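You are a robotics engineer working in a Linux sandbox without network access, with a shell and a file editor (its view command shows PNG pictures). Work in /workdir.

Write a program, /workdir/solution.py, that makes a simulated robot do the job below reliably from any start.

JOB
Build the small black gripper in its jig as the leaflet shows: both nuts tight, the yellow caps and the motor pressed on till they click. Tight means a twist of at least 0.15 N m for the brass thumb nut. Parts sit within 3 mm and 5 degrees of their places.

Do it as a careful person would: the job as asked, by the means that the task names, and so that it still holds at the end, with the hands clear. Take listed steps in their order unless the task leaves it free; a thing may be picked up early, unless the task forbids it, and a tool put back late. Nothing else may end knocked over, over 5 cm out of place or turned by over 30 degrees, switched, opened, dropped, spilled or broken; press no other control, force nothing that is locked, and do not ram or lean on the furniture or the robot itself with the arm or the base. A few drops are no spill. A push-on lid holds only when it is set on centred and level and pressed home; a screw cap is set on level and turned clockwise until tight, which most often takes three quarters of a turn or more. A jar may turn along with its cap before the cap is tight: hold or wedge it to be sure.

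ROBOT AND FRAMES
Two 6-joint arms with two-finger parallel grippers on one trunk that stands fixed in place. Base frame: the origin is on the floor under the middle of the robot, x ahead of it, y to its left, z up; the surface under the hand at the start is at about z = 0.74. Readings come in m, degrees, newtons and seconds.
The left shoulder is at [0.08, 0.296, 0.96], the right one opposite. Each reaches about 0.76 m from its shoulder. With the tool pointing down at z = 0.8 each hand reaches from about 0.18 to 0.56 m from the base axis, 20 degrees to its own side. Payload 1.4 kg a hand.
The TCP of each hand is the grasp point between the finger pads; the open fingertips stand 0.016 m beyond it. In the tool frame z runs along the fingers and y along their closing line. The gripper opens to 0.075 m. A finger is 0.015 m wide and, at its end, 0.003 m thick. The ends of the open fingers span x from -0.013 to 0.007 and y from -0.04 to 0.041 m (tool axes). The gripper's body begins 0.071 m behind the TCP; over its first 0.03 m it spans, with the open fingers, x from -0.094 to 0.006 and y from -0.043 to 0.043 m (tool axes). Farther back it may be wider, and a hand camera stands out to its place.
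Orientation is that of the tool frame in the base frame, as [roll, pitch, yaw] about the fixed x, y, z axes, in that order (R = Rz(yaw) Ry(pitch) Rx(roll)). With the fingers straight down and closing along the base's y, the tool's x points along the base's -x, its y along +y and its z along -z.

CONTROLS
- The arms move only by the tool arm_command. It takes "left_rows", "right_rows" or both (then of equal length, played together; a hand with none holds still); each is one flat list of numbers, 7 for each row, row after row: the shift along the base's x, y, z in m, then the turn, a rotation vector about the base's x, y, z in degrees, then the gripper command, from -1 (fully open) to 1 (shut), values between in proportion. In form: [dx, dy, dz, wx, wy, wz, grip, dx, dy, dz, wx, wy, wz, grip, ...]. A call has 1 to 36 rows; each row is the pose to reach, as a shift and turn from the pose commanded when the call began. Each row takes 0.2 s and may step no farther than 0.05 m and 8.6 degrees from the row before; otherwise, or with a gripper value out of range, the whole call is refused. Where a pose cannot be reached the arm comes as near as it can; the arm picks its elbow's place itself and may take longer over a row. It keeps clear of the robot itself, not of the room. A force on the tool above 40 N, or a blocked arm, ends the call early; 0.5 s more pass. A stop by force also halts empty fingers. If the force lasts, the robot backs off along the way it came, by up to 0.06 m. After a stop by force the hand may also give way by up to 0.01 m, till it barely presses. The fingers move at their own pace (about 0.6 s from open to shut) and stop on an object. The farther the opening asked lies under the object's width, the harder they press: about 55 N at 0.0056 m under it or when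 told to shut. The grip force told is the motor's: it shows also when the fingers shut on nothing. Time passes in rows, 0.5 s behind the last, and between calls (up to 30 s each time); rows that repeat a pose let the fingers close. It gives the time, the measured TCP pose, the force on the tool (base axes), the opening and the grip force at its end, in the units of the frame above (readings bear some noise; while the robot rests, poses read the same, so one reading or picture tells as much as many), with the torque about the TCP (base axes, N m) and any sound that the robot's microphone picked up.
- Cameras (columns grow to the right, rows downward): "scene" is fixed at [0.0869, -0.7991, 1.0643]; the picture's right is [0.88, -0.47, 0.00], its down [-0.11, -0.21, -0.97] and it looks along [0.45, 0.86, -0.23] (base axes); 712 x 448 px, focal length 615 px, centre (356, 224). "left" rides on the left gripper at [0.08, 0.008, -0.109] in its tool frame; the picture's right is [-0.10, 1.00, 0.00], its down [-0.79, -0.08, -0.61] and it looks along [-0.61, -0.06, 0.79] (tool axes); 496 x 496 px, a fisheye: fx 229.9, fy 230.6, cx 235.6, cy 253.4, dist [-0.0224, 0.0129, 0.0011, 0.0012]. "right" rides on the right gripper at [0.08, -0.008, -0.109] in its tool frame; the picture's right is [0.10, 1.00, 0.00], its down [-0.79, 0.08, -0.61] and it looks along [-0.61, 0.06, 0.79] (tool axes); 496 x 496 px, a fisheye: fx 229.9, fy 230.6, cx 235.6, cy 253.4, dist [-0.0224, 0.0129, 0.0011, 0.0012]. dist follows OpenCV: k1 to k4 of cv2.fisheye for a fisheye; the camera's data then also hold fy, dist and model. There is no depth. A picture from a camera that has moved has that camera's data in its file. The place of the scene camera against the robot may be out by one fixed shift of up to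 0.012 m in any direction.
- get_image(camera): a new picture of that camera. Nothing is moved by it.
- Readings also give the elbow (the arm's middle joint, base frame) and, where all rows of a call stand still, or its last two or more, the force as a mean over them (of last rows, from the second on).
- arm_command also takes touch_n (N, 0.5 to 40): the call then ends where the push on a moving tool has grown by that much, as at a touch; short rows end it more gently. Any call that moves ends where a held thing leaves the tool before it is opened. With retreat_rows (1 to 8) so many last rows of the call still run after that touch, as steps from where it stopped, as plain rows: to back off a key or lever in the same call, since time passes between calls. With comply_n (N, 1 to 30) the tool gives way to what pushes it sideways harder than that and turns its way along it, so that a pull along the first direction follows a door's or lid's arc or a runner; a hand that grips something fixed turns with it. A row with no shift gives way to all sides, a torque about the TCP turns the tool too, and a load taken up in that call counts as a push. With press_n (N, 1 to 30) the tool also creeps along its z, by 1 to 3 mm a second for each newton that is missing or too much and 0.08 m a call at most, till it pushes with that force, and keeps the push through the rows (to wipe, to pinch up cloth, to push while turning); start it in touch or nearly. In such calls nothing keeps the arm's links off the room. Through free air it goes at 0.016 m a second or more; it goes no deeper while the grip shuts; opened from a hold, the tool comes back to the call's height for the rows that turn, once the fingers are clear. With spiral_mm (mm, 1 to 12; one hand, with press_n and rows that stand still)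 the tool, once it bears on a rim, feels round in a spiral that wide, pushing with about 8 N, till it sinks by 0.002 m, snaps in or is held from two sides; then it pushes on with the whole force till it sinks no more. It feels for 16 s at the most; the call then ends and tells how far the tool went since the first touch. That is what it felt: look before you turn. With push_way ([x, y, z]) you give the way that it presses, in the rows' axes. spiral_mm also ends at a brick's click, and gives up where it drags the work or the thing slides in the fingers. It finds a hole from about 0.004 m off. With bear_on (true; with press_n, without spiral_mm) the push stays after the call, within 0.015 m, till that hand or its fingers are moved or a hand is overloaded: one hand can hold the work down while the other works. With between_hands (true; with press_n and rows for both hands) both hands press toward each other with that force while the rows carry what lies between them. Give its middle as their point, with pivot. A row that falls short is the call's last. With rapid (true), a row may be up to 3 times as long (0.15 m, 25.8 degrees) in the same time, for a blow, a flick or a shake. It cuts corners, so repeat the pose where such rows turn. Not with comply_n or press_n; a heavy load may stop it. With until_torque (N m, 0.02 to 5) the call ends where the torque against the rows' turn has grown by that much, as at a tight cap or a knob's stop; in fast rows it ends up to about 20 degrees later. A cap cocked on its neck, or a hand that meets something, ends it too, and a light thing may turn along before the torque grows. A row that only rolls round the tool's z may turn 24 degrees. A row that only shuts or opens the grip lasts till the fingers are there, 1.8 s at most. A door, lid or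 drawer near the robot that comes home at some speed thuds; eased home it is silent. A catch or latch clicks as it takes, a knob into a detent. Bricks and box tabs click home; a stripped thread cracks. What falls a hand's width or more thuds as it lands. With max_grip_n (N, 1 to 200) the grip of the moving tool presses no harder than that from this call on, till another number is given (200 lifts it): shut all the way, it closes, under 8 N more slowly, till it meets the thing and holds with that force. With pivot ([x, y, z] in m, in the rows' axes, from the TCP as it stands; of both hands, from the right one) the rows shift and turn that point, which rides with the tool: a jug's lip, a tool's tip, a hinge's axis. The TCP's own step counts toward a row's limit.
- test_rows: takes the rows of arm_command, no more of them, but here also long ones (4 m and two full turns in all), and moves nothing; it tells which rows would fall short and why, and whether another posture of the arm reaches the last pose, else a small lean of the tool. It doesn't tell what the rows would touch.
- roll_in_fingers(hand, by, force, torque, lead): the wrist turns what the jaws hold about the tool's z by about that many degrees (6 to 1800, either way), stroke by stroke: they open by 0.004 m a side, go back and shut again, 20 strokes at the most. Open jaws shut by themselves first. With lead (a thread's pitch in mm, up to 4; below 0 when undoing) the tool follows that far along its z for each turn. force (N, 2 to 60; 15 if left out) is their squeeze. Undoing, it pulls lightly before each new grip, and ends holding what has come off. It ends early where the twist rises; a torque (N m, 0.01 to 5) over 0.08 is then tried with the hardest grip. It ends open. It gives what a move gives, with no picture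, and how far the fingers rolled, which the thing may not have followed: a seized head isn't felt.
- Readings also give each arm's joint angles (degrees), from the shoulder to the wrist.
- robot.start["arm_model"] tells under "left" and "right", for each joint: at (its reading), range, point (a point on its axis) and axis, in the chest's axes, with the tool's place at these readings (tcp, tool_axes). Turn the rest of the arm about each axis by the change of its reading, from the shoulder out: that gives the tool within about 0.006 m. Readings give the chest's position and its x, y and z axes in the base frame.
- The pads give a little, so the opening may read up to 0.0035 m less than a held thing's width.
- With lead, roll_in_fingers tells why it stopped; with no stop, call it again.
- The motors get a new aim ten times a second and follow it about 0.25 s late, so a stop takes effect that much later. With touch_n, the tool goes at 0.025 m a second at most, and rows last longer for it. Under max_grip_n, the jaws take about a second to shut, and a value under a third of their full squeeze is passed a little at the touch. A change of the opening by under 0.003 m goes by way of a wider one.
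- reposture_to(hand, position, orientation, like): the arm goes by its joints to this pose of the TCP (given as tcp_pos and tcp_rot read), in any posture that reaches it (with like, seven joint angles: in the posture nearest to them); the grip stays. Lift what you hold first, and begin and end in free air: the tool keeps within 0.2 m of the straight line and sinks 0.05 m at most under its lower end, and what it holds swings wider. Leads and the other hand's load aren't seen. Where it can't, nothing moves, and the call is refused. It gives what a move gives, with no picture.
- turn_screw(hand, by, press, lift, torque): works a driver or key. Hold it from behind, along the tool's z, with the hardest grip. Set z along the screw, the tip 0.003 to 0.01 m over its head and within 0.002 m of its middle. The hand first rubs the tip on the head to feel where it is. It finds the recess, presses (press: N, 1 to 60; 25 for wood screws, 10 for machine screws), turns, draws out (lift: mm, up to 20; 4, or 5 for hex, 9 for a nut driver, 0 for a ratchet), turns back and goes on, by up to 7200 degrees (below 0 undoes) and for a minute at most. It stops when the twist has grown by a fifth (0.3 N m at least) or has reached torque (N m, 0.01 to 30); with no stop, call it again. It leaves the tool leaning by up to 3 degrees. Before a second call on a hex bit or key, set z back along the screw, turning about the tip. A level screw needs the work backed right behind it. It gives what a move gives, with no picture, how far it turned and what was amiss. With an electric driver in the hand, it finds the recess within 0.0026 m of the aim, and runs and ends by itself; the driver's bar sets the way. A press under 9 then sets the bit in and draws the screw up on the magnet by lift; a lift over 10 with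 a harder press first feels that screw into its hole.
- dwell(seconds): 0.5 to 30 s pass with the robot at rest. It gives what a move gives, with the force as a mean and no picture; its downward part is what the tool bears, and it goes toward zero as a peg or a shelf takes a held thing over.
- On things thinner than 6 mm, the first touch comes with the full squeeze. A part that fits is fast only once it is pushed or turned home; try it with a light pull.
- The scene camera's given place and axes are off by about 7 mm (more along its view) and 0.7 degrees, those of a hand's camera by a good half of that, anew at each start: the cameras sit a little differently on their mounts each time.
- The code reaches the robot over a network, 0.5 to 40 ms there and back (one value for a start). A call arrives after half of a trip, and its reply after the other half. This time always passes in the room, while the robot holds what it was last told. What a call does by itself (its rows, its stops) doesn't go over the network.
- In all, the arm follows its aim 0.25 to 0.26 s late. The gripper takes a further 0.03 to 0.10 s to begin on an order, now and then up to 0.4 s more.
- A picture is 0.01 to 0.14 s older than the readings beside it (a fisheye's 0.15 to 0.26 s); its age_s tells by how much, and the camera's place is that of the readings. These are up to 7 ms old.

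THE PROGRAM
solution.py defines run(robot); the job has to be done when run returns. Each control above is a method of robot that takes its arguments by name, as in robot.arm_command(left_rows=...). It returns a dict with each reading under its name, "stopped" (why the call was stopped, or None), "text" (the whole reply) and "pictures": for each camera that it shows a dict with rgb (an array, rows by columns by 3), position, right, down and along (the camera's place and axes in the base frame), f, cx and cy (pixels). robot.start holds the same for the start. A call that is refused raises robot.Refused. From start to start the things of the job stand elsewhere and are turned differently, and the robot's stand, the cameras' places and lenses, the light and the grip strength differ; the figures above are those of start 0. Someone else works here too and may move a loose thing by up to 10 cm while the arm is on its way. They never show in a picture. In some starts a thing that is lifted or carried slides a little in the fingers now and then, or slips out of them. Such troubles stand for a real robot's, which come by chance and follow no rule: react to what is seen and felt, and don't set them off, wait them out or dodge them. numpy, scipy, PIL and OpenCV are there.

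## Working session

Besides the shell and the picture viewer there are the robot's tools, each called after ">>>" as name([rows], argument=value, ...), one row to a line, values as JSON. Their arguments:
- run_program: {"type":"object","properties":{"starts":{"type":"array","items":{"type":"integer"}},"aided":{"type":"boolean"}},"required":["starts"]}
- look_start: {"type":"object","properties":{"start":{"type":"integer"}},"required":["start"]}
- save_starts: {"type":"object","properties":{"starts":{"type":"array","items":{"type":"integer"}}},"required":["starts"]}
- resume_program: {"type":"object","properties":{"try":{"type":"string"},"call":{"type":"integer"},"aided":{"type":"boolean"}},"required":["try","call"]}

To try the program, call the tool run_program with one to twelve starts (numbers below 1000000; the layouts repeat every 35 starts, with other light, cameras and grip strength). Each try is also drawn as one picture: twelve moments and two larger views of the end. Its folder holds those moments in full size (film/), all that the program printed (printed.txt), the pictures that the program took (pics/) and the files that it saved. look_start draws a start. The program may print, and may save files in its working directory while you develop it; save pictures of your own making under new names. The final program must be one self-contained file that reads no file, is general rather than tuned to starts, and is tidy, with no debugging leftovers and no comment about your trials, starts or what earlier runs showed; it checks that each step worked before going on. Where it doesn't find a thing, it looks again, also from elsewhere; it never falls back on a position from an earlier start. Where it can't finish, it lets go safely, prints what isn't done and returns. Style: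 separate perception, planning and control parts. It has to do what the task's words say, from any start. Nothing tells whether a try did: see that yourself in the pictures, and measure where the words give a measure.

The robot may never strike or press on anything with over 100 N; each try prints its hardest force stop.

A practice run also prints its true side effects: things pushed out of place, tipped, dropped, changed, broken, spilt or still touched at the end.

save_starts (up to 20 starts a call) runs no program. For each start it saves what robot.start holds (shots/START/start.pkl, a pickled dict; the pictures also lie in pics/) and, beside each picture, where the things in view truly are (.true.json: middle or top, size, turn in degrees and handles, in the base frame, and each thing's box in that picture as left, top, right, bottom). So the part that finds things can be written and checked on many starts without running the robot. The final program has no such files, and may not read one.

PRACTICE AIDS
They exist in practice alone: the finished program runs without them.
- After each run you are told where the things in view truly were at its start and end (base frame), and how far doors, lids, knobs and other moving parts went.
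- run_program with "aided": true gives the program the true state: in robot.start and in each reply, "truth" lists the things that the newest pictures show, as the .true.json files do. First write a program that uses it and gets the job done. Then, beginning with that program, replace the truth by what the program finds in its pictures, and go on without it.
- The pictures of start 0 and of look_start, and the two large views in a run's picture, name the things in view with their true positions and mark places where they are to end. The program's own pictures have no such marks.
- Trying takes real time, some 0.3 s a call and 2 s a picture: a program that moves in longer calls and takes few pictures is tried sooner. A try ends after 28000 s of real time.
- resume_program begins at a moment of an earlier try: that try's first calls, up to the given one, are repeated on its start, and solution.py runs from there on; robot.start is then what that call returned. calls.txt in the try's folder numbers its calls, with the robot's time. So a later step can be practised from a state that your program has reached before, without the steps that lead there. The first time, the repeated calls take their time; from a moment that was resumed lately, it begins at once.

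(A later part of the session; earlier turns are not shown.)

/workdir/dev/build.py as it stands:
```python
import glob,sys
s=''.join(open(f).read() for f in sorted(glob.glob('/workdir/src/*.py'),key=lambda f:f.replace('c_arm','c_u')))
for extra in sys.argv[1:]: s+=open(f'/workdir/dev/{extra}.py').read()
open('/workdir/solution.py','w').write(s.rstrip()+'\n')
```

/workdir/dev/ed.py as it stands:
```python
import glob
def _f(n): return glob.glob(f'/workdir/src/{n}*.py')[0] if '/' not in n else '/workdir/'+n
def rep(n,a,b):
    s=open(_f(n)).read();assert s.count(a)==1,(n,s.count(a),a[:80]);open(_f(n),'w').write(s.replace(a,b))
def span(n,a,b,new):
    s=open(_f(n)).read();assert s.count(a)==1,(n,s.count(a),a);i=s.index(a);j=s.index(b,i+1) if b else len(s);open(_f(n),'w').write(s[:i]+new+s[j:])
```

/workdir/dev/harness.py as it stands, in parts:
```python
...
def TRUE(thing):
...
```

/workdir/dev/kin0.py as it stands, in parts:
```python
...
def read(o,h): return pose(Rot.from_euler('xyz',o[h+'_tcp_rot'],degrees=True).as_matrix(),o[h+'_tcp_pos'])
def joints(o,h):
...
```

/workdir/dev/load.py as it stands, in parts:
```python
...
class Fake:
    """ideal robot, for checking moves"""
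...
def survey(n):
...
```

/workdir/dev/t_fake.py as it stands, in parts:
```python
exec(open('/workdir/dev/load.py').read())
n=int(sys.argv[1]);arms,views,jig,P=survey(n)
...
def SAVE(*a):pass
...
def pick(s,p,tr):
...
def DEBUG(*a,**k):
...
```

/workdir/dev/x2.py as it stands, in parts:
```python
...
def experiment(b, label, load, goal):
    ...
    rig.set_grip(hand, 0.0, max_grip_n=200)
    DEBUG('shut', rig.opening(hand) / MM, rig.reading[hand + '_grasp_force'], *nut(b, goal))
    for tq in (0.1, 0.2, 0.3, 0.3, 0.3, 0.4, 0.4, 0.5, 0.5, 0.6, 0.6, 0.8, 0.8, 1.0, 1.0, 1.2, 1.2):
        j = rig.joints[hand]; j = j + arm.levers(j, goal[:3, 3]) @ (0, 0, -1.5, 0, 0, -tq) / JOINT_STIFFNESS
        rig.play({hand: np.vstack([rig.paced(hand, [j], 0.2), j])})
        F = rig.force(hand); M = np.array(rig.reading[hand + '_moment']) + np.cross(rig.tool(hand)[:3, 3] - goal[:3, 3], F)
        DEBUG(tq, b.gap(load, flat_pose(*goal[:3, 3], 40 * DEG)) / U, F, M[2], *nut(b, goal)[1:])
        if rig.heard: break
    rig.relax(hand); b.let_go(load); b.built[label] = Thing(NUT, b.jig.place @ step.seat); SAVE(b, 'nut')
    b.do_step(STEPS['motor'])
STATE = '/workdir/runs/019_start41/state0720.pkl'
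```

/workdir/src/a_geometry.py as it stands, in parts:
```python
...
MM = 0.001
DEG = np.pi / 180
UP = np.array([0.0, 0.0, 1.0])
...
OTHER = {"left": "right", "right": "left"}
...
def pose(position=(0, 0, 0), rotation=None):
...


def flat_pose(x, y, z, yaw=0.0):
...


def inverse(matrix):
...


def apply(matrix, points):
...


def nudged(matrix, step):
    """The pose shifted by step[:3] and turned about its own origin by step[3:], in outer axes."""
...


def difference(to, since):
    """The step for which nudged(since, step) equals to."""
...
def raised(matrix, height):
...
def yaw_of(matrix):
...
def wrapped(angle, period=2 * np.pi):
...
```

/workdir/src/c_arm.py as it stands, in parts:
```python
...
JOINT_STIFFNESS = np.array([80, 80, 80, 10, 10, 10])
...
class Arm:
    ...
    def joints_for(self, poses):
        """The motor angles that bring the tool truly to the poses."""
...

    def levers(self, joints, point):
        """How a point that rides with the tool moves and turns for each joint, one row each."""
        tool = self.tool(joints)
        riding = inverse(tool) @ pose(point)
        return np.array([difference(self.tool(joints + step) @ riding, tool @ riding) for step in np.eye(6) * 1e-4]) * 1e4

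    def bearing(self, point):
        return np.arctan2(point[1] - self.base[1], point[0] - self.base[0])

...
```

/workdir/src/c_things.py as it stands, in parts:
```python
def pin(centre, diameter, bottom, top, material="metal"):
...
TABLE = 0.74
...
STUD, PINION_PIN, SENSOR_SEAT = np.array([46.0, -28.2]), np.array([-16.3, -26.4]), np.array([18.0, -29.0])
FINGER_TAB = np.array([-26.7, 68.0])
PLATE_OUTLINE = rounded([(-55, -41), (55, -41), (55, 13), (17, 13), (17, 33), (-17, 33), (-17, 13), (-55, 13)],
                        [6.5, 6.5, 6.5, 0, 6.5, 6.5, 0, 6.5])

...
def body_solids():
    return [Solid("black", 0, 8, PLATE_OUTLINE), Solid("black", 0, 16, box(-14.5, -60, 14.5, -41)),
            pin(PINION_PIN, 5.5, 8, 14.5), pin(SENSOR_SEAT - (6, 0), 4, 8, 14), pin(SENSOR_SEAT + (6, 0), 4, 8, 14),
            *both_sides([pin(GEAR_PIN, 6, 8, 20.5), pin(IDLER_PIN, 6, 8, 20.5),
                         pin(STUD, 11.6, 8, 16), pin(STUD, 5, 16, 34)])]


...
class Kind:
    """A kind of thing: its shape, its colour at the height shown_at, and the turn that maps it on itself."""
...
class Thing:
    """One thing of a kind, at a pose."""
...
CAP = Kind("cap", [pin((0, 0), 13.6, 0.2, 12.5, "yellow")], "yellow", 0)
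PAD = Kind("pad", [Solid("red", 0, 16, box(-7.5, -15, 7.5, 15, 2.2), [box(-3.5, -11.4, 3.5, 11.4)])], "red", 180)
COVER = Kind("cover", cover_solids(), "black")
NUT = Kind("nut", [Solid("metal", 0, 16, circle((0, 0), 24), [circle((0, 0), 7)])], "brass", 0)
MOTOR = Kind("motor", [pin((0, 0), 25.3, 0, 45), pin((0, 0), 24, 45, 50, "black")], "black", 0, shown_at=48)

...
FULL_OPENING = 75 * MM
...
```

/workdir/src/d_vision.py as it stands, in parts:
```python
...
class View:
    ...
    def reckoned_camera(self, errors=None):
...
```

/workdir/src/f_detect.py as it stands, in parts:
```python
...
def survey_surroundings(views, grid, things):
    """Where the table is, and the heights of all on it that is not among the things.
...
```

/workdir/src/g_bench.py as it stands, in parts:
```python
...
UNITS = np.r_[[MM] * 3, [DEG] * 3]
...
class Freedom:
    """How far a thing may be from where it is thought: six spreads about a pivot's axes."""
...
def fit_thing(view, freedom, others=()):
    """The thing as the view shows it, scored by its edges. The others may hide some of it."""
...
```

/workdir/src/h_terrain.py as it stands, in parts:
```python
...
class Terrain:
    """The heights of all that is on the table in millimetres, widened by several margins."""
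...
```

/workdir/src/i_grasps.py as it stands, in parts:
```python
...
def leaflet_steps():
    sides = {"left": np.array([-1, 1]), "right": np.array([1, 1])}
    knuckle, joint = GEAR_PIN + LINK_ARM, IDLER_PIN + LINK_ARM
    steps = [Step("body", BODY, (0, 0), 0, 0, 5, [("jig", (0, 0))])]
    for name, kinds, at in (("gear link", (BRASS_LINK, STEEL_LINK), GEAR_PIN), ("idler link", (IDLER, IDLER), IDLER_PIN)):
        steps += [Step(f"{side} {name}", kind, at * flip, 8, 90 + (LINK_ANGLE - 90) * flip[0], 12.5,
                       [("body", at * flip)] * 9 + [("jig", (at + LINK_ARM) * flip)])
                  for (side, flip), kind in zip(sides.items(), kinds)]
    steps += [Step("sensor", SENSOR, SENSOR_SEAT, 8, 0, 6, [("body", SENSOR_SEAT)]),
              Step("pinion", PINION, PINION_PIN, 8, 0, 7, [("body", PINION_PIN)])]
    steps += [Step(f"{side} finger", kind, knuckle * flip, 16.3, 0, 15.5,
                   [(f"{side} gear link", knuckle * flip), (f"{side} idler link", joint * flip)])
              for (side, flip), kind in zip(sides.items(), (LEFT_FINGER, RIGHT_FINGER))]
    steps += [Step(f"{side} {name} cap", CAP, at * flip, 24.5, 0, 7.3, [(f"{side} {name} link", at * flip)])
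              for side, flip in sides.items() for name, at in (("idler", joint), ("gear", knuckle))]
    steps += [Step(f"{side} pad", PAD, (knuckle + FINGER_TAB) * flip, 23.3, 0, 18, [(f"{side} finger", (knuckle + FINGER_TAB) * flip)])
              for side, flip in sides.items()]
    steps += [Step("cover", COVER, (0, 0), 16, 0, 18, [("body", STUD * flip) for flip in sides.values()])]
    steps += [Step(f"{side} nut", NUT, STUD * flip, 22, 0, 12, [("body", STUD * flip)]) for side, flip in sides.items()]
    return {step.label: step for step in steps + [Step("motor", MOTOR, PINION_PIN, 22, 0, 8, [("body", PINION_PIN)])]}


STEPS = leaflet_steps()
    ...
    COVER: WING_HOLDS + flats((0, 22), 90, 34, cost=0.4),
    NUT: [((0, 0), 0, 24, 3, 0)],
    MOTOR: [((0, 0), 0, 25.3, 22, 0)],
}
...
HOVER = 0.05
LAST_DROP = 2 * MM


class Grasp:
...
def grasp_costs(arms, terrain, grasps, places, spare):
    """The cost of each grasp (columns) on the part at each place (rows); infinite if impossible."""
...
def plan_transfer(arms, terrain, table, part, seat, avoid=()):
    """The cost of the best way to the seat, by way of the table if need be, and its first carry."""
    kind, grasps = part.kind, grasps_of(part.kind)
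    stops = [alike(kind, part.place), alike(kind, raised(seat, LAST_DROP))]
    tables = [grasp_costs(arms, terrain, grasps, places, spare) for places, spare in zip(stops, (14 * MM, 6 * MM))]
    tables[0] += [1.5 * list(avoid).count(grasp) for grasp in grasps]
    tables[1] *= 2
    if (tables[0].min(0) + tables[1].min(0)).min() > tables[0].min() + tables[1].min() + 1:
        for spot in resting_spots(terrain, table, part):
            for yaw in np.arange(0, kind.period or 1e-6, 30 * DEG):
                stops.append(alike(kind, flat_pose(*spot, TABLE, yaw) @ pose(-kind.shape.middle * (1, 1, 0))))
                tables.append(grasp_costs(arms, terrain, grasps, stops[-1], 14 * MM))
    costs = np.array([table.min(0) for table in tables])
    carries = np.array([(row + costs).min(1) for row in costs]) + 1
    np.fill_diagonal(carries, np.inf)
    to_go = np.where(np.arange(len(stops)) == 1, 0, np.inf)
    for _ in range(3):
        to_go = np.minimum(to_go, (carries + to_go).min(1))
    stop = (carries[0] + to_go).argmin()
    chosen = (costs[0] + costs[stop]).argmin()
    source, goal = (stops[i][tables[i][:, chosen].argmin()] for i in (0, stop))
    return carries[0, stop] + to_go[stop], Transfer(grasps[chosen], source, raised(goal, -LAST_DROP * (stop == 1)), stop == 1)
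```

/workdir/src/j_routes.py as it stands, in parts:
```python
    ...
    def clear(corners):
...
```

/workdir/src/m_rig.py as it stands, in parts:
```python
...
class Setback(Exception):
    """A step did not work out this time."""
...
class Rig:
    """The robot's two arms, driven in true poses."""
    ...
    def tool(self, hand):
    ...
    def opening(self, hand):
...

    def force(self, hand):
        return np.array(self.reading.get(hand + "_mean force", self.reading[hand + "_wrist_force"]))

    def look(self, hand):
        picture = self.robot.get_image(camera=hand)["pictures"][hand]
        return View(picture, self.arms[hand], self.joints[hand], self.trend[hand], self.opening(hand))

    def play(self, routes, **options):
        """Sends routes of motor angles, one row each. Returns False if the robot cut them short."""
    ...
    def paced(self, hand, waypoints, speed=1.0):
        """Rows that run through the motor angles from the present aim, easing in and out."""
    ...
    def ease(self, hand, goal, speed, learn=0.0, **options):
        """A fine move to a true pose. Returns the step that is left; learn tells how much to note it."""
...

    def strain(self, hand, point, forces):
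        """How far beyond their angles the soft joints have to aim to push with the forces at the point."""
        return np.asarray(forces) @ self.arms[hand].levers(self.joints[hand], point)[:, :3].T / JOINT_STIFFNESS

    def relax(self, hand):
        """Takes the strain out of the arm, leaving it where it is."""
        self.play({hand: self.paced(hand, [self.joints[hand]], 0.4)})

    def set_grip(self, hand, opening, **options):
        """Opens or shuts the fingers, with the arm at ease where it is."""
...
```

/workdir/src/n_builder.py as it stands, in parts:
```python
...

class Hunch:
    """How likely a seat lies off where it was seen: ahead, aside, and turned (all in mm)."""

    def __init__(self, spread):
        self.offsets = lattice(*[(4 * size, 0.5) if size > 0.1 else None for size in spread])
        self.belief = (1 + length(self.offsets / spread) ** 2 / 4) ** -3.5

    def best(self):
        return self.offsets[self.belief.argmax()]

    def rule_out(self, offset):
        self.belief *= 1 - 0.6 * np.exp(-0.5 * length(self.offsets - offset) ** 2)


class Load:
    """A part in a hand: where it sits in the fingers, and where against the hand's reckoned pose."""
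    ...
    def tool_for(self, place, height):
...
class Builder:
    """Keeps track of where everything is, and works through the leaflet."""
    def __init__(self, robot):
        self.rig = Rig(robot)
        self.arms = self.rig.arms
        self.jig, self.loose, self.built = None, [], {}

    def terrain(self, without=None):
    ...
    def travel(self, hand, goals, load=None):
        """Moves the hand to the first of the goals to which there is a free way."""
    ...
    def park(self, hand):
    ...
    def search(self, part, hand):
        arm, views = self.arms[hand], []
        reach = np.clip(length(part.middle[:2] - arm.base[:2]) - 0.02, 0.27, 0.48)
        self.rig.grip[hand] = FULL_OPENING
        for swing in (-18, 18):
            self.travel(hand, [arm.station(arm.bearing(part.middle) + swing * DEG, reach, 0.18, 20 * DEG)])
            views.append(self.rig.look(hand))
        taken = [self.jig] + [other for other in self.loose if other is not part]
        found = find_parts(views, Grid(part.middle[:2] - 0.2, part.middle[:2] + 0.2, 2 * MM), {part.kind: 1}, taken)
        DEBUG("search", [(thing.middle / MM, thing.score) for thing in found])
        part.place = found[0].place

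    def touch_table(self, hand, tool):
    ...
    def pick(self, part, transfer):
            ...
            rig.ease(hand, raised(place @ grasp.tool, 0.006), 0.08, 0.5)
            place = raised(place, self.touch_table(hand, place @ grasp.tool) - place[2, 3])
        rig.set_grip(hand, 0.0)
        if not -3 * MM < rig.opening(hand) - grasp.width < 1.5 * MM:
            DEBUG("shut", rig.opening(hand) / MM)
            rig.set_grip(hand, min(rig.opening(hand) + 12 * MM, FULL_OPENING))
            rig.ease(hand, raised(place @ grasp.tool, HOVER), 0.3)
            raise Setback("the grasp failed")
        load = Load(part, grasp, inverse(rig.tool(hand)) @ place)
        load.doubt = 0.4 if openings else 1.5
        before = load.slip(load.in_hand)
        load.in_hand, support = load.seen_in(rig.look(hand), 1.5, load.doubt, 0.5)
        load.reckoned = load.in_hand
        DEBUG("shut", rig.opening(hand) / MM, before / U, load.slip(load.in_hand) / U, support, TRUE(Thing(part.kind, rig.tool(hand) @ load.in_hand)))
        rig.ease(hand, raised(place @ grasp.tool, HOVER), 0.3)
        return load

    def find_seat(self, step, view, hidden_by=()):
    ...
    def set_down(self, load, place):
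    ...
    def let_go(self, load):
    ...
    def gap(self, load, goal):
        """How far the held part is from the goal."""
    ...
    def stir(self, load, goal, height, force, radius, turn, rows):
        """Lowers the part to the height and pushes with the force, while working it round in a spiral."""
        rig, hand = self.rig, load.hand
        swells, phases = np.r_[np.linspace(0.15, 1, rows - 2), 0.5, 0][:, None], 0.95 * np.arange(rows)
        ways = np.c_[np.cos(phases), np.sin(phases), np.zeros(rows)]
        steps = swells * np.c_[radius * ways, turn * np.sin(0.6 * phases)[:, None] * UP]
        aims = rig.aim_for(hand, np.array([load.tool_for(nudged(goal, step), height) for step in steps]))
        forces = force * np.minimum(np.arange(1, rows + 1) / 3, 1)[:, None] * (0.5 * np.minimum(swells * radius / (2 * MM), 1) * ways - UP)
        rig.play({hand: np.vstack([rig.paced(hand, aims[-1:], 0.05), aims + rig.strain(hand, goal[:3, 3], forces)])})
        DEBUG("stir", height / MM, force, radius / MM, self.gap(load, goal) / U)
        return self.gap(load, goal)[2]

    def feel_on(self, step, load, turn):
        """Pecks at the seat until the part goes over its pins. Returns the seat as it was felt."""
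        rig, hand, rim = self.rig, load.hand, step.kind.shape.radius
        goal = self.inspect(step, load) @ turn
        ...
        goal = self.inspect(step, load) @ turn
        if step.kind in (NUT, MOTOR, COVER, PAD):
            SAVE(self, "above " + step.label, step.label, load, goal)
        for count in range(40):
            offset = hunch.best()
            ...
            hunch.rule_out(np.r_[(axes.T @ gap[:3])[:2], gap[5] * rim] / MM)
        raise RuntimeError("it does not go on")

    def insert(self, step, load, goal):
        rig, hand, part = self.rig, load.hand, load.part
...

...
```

```bash
cd /workdir && cat > /tmp/e.py <<'EOF'
import sys; sys.path.insert(0,'/workdir/dev')
from ed import *
rep('c_things','''MOTOR = Kind("motor", [pin((0, 0), 25.3, 0, 45), pin((0, 0), 24, 45, 50, "black")], "black", 0, shown_at=48)''',
'''MOTOR = Kind("motor", [pin((0, 0), 16, 0, 5.2, None), pin((0, 0), 26.2, 5.2, 43.5), pin((0, 0), 23.3, 43.5, 49.3, "black")],
             "black", 0, shown_at=47)''')
rep('c_things','pin(STUD, 11.6, 8, 16), pin(STUD, 5, 16, 34)','pin(STUD, 11.6, 8, 16.5), pin(STUD, 5.4, 16.5, 34)')
rep('c_things','FINGER_TAB = np.array([-26.7, 68.0])\n','FINGER_TAB = np.array([-26.7, 68.0])\nTHREAD = 6 * MM\n')
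span('c_arm','    def levers(','    def bearing(','''    def strain(self, joints, point, forces):
        """How far beyond their angles the soft joints have to aim to push with the forces at the point."""
        riding = apply(inverse(self.tool(joints)), point)
        levers = np.array([apply(self.tool(joints + step), riding) - point for step in np.eye(6) * 1e-4]) * 1e4
        return np.asarray(forces) @ levers.T / JOINT_STIFFNESS

''')
span('m_rig','    def strain(','    def relax(','')
span('m_rig','    def force(','    def look(','''    def twist(self, hand, point):
        """The torque on the tool about the vertical through the point."""
        lever = self.tool(hand)[:3, 3] - point
        return self.reading[hand + "_moment"][2] + np.cross(lever, self.reading[hand + "_wrist_force"])[2]

    def has_heard(self, sound):
        return any(sound in line for line in self.heard)

''')
rep('i_grasps','COVER, (0, 0), 16, 0, 18,','COVER, (0, 0), 17, 0, 17,')
rep('i_grasps','NUT, STUD * flip, 22, 0, 12,','NUT, STUD * flip, 29, 0, 6,')
rep('i_grasps','MOTOR, PINION_PIN, 22, 0, 8,','MOTOR, PINION_PIN, 17.8, 0, 12,')
rep('i_grasps','MOTOR: [((0, 0), 0, 25.3, 22, 0)]','MOTOR: [((0, 0), 0, 26.6, 22, 0)]')
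rep('i_grasps','NUT: [((0, 0), 0, 24, 3, 0)]','NUT: [((0, 0), 0, 23.5, 3, 0)]')
rep('i_grasps','''-LAST_DROP * (stop == 1)), stop == 1)
''','''-LAST_DROP * (stop == 1)), stop == 1)


def free_strokes(arms, terrain, grasp, seat):
    """The unbroken clockwise runs of poses through which the grasp can turn a nut at the seat."""
    places = np.array([flat_pose(*seat[:3, 3], yaw) for yaw in np.arange(210, -211, -7) * DEG])
    runs, count = ndimage.label(grasp_costs(arms, terrain, [grasp], places, NUT_SPARE)[:, 0] < grasp.cost + 0.4)
    return [places[runs == number] for number in range(1, count + 1)]


def plan_stroke(arms, terrain, seat):
    """The best grasp for running a nut down at the seat, and the nut's poses in one stroke."""
    choices = [(grasp, places[max(0, len(places) // 2 - 13):][:27])
               for grasp in grasps_of(NUT) for places in free_strokes(arms, terrain, grasp, seat)]
    return max(choices, key=lambda choice: len(choice[1]) - 6 * choice[0].cost, default=(None, []))
''')
rep('i_grasps','LAST_DROP = 2 * MM\n','LAST_DROP = 2 * MM\nNUT_SPARE = 12 * MM\n')
rep('n_builder','aims + rig.strain(hand, goal[:3, 3], forces)])})','aims + strain])})')
rep('n_builder','''        rig.play({hand: np.vstack([rig.paced(hand, aims[-1:], 0.05)''','''        strain = self.arms[hand].strain(rig.joints[hand], goal[:3, 3], forces)
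        rig.play({hand: np.vstack([rig.paced(hand, aims[-1:], 0.05)''')
rep('n_builder','''        if step.kind in (NUT, MOTOR, COVER, PAD):
            SAVE(self, "above " + step.label, step.label, load, goal)
''','')
rep('n_builder','raise RuntimeError("it does not go on")','raise Setback("the part does not go on")')
rep('n_builder','for count in range(40):','for count in range(25):')
rep('n_builder','''        self.jig, self.loose, self.built = None, [], {}
''','''        self.jig, self.loose, self.built, self.load = None, [], {}, None
''')
rep('n_builder','''        load = Load(part, grasp, inverse(rig.tool(hand)) @ place)
''','''        load = self.load = Load(part, grasp, inverse(rig.tool(hand)) @ place)
''')
rep('n_builder','''        rig.relax(hand)
        rig.set_grip(hand, load.grasp.opening(6 * MM))
''','''        rig.relax(hand)
        self.load = None
        rig.set_grip(hand, load.grasp.opening(6 * MM))
''')
rep('n_builder','''        part.place = found[0].place
''','''        if not found:
            raise RuntimeError("not found")
        part.place = found[0].place
''')
span('n_builder','    def insert(',None,'''    def push_home(self, step, load, goal):
        """Works the part down its pins. Returns whether it has arrived."""
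        clicks = step.kind in (CAP, MOTOR)
        for force in (1.5, 3, 5, 8):
            if clicks and self.rig.has_heard("snap"):
                break
            turn = 1.5 * MM / step.kind.shape.radius if force > 2 else 0
            height = self.stir(load, nudged(goal, self.gap(load, goal) * (0.7, 0.7, 0, 0, 0, 0.7)), -MM, force, MM, turn, 10)
            if not clicks and height < 2 * MM:
                break
        return self.rig.has_heard("snap") if clicks else height < 4.5 * MM

    def draw_off(self, load):
        """Lifts the held part gently off whatever it has gone over."""
        rig, hand = self.rig, load.hand
        rig.relax(hand)
        start = rig.tool(hand)
        rig.ease(hand, raised(start, 0.02), 0.04)
        rig.ease(hand, raised(start, HOVER), 0.2)

    def insert(self, step, load, goal):
        rig, hand = self.rig, load.hand
        turn = inverse(self.jig.place @ step.seat) @ goal
        self.travel(hand, [load.tool_for(goal, HOVER)], load)
        rig.ease(hand, load.tool_for(goal, step.depth + 0.018), 0.2, 0.6)
        rig.heard.clear()
        goal = self.feel_on(step, load, turn)
        if not self.push_home(step, load, goal):
            SAVE(self, "stuck", step.label, load, goal)
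            raise Setback("the part does not go down")
        if step.kind is NUT:
            self.start_thread(load, goal)
        self.let_go(load)
        self.check_seat(step, hand, turn)

    def check_seat(self, step, hand, offset):
        view = self.rig.look(hand)
        seat = self.find_seat(step, view, [Thing(step.kind, self.jig.place @ step.seat @ offset)]) @ offset
        seen = fit_thing(view, Freedom(Thing(step.kind, seat), np.array([0.5, 0.5, 2.5, 1, 1, 1.5]) * UNITS), [self.jig, *self.built.values()])
        DEBUG("seated", difference(seen.place, seat) / U, seen.score, TRUE(Thing(step.kind, seat)))
        return view.reckoned_camera() @ inverse(view.camera) @ seat

    def swing(self, hand, grasp, places, force=0.0):
        """Carries the hand round with the nut's poses, bearing down with the force. Returns the twist on it."""
        arm, axis = self.arms[hand], places[0][:3, 3]
        aims = [joints + arm.strain(joints, axis, -force * UP) for joints in arm.joints_for(places @ grasp.tool)]
        self.rig.play({hand: self.rig.paced(hand, aims, 1.1)})
        return self.rig.twist(hand, axis)

    def start_thread(self, load, goal):
        """Gives the nut a first turn before it is let go."""
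        felt = pose((self.rig.tool(load.hand) @ inverse(load.grasp.tool))[:3, 3])
        for places in free_strokes(self.arms, self.terrain(load.part), load.grasp, felt):
            turns = np.array([wrapped(yaw_of(goal) - yaw_of(place)) for place in places])
            if ((turns > 0) & (turns < 15 * DEG)).any():
                DEBUG("first", self.swing(load.hand, load.grasp, places[(turns > 0) & (turns < 45 * DEG)], 1.5))

    def tighten(self, grasp, place):
        """Turns the nut by small steps in a hard grip. Returns whether it has become tight."""
        hand, twist = grasp.hand, 0.0
        self.swing(hand, grasp, place @ [flat_pose(0, 0, 0, 12 * DEG)])
        self.rig.set_grip(hand, 0.0, max_grip_n=200)
        for yaw in np.arange(9, -25, -3) * DEG:
            twist = self.swing(hand, grasp, place @ [flat_pose(0, 0, 0, yaw)], 1.0)
            DEBUG("tighten", yaw / DEG, twist, self.rig.opening(hand) / MM)
            if twist > TIGHT_TWIST:
                break
        self.rig.set_grip(hand, grasp.opening(NUT_SPARE))
        return twist > TIGHT_TWIST

    def screw_down(self, step, part):
        """Runs the nut down stroke by stroke, in a grip so light that it slips when the nut is down."""
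        rig, halfway = self.rig, pose(-THREAD / 2 * UP)
        grasp, places = plan_stroke(self.arms, self.terrain(part), self.jig.place @ step.seat @ halfway)
        if len(places) < 7:
            raise Setback("there is no room to turn the nut")
        hand, middle = grasp.hand, len(places) // 2
        DEBUG("stroke", hand, grasp.tilt / DEG, len(places) * 7 - 7)
        self.park(OTHER[hand])
        rig.grip[hand] = FULL_OPENING
        self.travel(hand, [raised(places[middle] @ grasp.tool, HOVER)])
        places[:, :3, 3] = (self.check_seat(step, hand, np.eye(4)) @ halfway)[:3, 3]
        rig.grip[hand] = grasp.opening(NUT_SPARE)
        for height, speed in ((0.025, 0.3), (0, 0.12)):
            rig.ease(hand, raised(places[middle] @ grasp.tool, height), speed)
        for _ in range(MOST_TURNS * 360 // (7 * len(places) - 7)):
            self.swing(hand, grasp, places[middle::-1])
            rig.set_grip(hand, 0.0, max_grip_n=SLIP_GRIP)
            twist = self.swing(hand, grasp, places[1:middle + 1], 1.0)
            DEBUG("turn", twist, rig.opening(hand) / MM, rig.reading[hand + "_grasp_force"], difference(rig.tool(hand) @ inverse(grasp.tool), places[middle]) / U)
            if twist < SLIP_TWIST:
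                self.swing(hand, grasp, places[middle + 1:], 1.0)
            rig.set_grip(hand, grasp.opening(NUT_SPARE))
            if twist < SLIP_TWIST:
                self.swing(hand, grasp, places[:middle - 1:-1])
            elif self.tighten(grasp, places[middle]):
                break
        else:
            raise RuntimeError("the nut does not get tight")
        rig.ease(hand, raised(rig.tool(hand), HOVER), 0.2)
        self.check_seat(step, hand, halfway @ halfway)

    def set_on(self, step):
        """Brings a part to the step's seat, trying again after setbacks. Returns the part."""
        avoid = []
        for attempt in range(8):
            seat = self.jig.place @ step.seat
            plans = [(*plan_transfer(self.arms, self.terrain(part), self.table, part, seat, avoid), part)
                     for part in self.loose if part.kind is step.kind]
            cost, transfer, part = min(plans, key=lambda plan: plan[0])
            DEBUG("==", step.label, transfer.grasp.hand, transfer.grasp.width / MM, transfer.grasp.tilt / DEG, transfer.final, cost)
            assert cost < np.inf
            try:
                load = self.pick(part, transfer)
                if transfer.final:
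                    self.insert(step, load, transfer.goal)
                    return part
                self.set_down(load, transfer.goal)
            except Dropped:
                self.load = None
                SAVE(self, "dropped", step.label, part, transfer.grasp.hand)
                DEBUG("at", self.rig.tool(transfer.grasp.hand)[:3, 3] / MM)
                part.place = flat_pose(*self.rig.tool(transfer.grasp.hand)[:2, 3], TABLE)
                self.search(part, transfer.grasp.hand)
            except Setback as setback:
                DEBUG("setback", setback)
                if self.load:
                    avoid.append(transfer.grasp)
                    assert len(avoid) < 3
                    self.draw_off(self.load)
                    self.set_down(self.load, part.place)
        raise RuntimeError("gave up")

    def do_step(self, step):
        part, seat = self.set_on(step), self.jig.place @ step.seat
        if step.kind is NUT:
            self.screw_down(step, part)
            seat = raised(seat, -THREAD)
        self.loose.remove(part)
        self.built[step.label] = Thing(step.kind, seat)

''')
rep('n_builder','''
class Hunch:''','''SLIP_GRIP, SLIP_TWIST, TIGHT_TWIST, MOST_TURNS = 20, 0.15, 0.35, 10


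class Hunch:''')
EOF
python /tmp/e.py; cat dev/t_fake.py dev/t_plan.py; ls /tmp/sv*.pkl | head -3
```

```text
exec(open('/workdir/dev/load.py').read())
n=int(sys.argv[1]);arms,views,jig,P=survey(n)
b=Builder(Fake(0));b.jig,b.loose=jig,P;b.table,b.surroundings=survey_surroundings(views[:12],Terrain.COARSE,P+[jig])
def fit_upright(k,p,*a): return p,1.
def SAVE(*a):pass
_ft=fit_work;_pt=plan_transfer
def fit_work(v,j,fr,*a):
    t=time.time();c=[x.camera for x in v];_ft(v,j,fr,*a);print('%.1f'%(time.time()-t),end=' ')
    for x,y in zip(v,c):x.camera=y
    return [f.thing for f in fr]
_pick=Builder.pick
def pick(s,p,tr):
    s.rig.opening=lambda h:max(s.rig.grip[h],tr.grasp.width if h==tr.grasp.hand else 0);return _pick(s,p,tr)
Builder.pick=pick
_po=Builder.post_observer
def po(s,part,h,w):
    t=time.time();_po(s,part,h,w);m=s.arms[h].drawn_mount[:3,3];r=part.middle-apply(s.rig.tool(OTHER[h]),m);print('obs %.1fs d=%.2f %.0f'%(time.time()-t,length(r),np.arccos(unit(r)@unit(part.middle-apply(w,m)))/DEG),end=' ')
Builder.post_observer=po
def DEBUG(*a,**k):
    if a and a[0] in('==','setback'): print('\n',*a[:3],end=' ')
for st in STEPS.values(): b.do_step(st)
print(b.rig.robot.t)
exec(open('/workdir/dev/load.py').read())
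import os
for n in map(int,sys.argv[1:]):
    arms,views,jig,P=survey(n)
    tb,h=survey_surroundings(views[:12],Terrain.COARSE,P+[jig]);built=[jig];t=time.time();out=[]
    for st in leaflet_steps():
        seat=jig.place@st.seat;txt=''
        for k in range(4):
            opts=[(*plan_transfer(arms,Terrain(h,built+[q for q in P if q is not p]),tb,p,seat),p) for p in P if p.kind is st.kind]
            c,tr,p=min(opts,key=lambda o:o[0])
            if not np.isfinite(c): txt+='XXX';break
            g=tr.grasp;txt+='%s%d/%d%s'%(g.hand[0].upper(),round(g.width/MM),round(g.tilt/DEG),'' if tr.final else '>');p.place=tr.goal
            if k==0:c0=c
            if tr.final: break
        p.place=seat;P.remove(p);built.append(p);out.append('%s %s(%.0f)'%(st.kind.name[:3],txt,c0))
    print(n,'%.0fs'%(time.time()-t),jig.place[:2,3],' '.join(out))
/tmp/sv0.pkl
/tmp/sv36.pkl
/tmp/sv37.pkl
```

```bash
cd /workdir && cat > dev/t_fake.py <<'EOF'
exec(open('/workdir/dev/load.py').read())
n=int(sys.argv[1]);arms,views,jig,P=survey(n)
b=Builder(Fake(0));b.jig,b.loose=jig,P;b.table,b.surroundings=survey_surroundings(views[:12],Terrain.COARSE,P+[jig])
def fit_upright(k,p,*a): return p,1.
def SAVE(*a):pass
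def TRUE(*a):return ''
_fw=fit_work;_ft=fit_thing
def fit_work(v,j,bases,o):
    c=v.camera;_fw(v,j,bases,o);v.camera=c;return bases
def fit_thing(v,f,o=()): _ft(v,f,o);return f.thing
_pick=Builder.pick
def pick(s,p,tr):
    s.rig.opening=lambda h:max(s.rig.grip[h],tr.grasp.width if h==tr.grasp.hand else 0);return _pick(s,p,tr)
Builder.pick=pick
Rig.has_heard=lambda s,w:w=='snap'
_c=itertools.count()
Rig.twist=lambda s,h,p:0.5 if next(_c)%30>20 else 0
def DEBUG(*a,**k):
    if a and a[0] in('==','setback','stroke','first'): print(*a[:4],end=' ')
for st in STEPS.values(): b.do_step(st)
print(b.rig.robot.t)
EOF
time python dev/t_fake.py 36 2>&1 | tail -12
```

```text
== body left 29.0 == left gear link left 34.5 == right gear link right 13.0 == left idler link right 13.0 == left idler link right 13.0 == right idler link left 13.0 == right idler link left 13.0 == sensor left 24.0 == pinion left 8.0 == left finger left 14.0 == left finger left 14.8 == right finger right 14.8 == left idler cap left 13.6 == left gear cap left 13.6 == right idler cap right 13.6 == right gear cap left 13.6 == left pad left 15.0 == right pad right 15.0 == cover right 54.0 == cover right 54.0 == left nut right 23.5 first 0 stroke left 10.0 182 == right nut right 23.5 first 0.5 stroke right 10.0 182 == motor left 26.6 927.6999999999994
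real	0m9.969s
user	0m10.196s
sys	0m0.175s
```

```bash
cd /workdir && python dev/build.py x1 harness && python -c "import solution"
```

```text
(no output)
```

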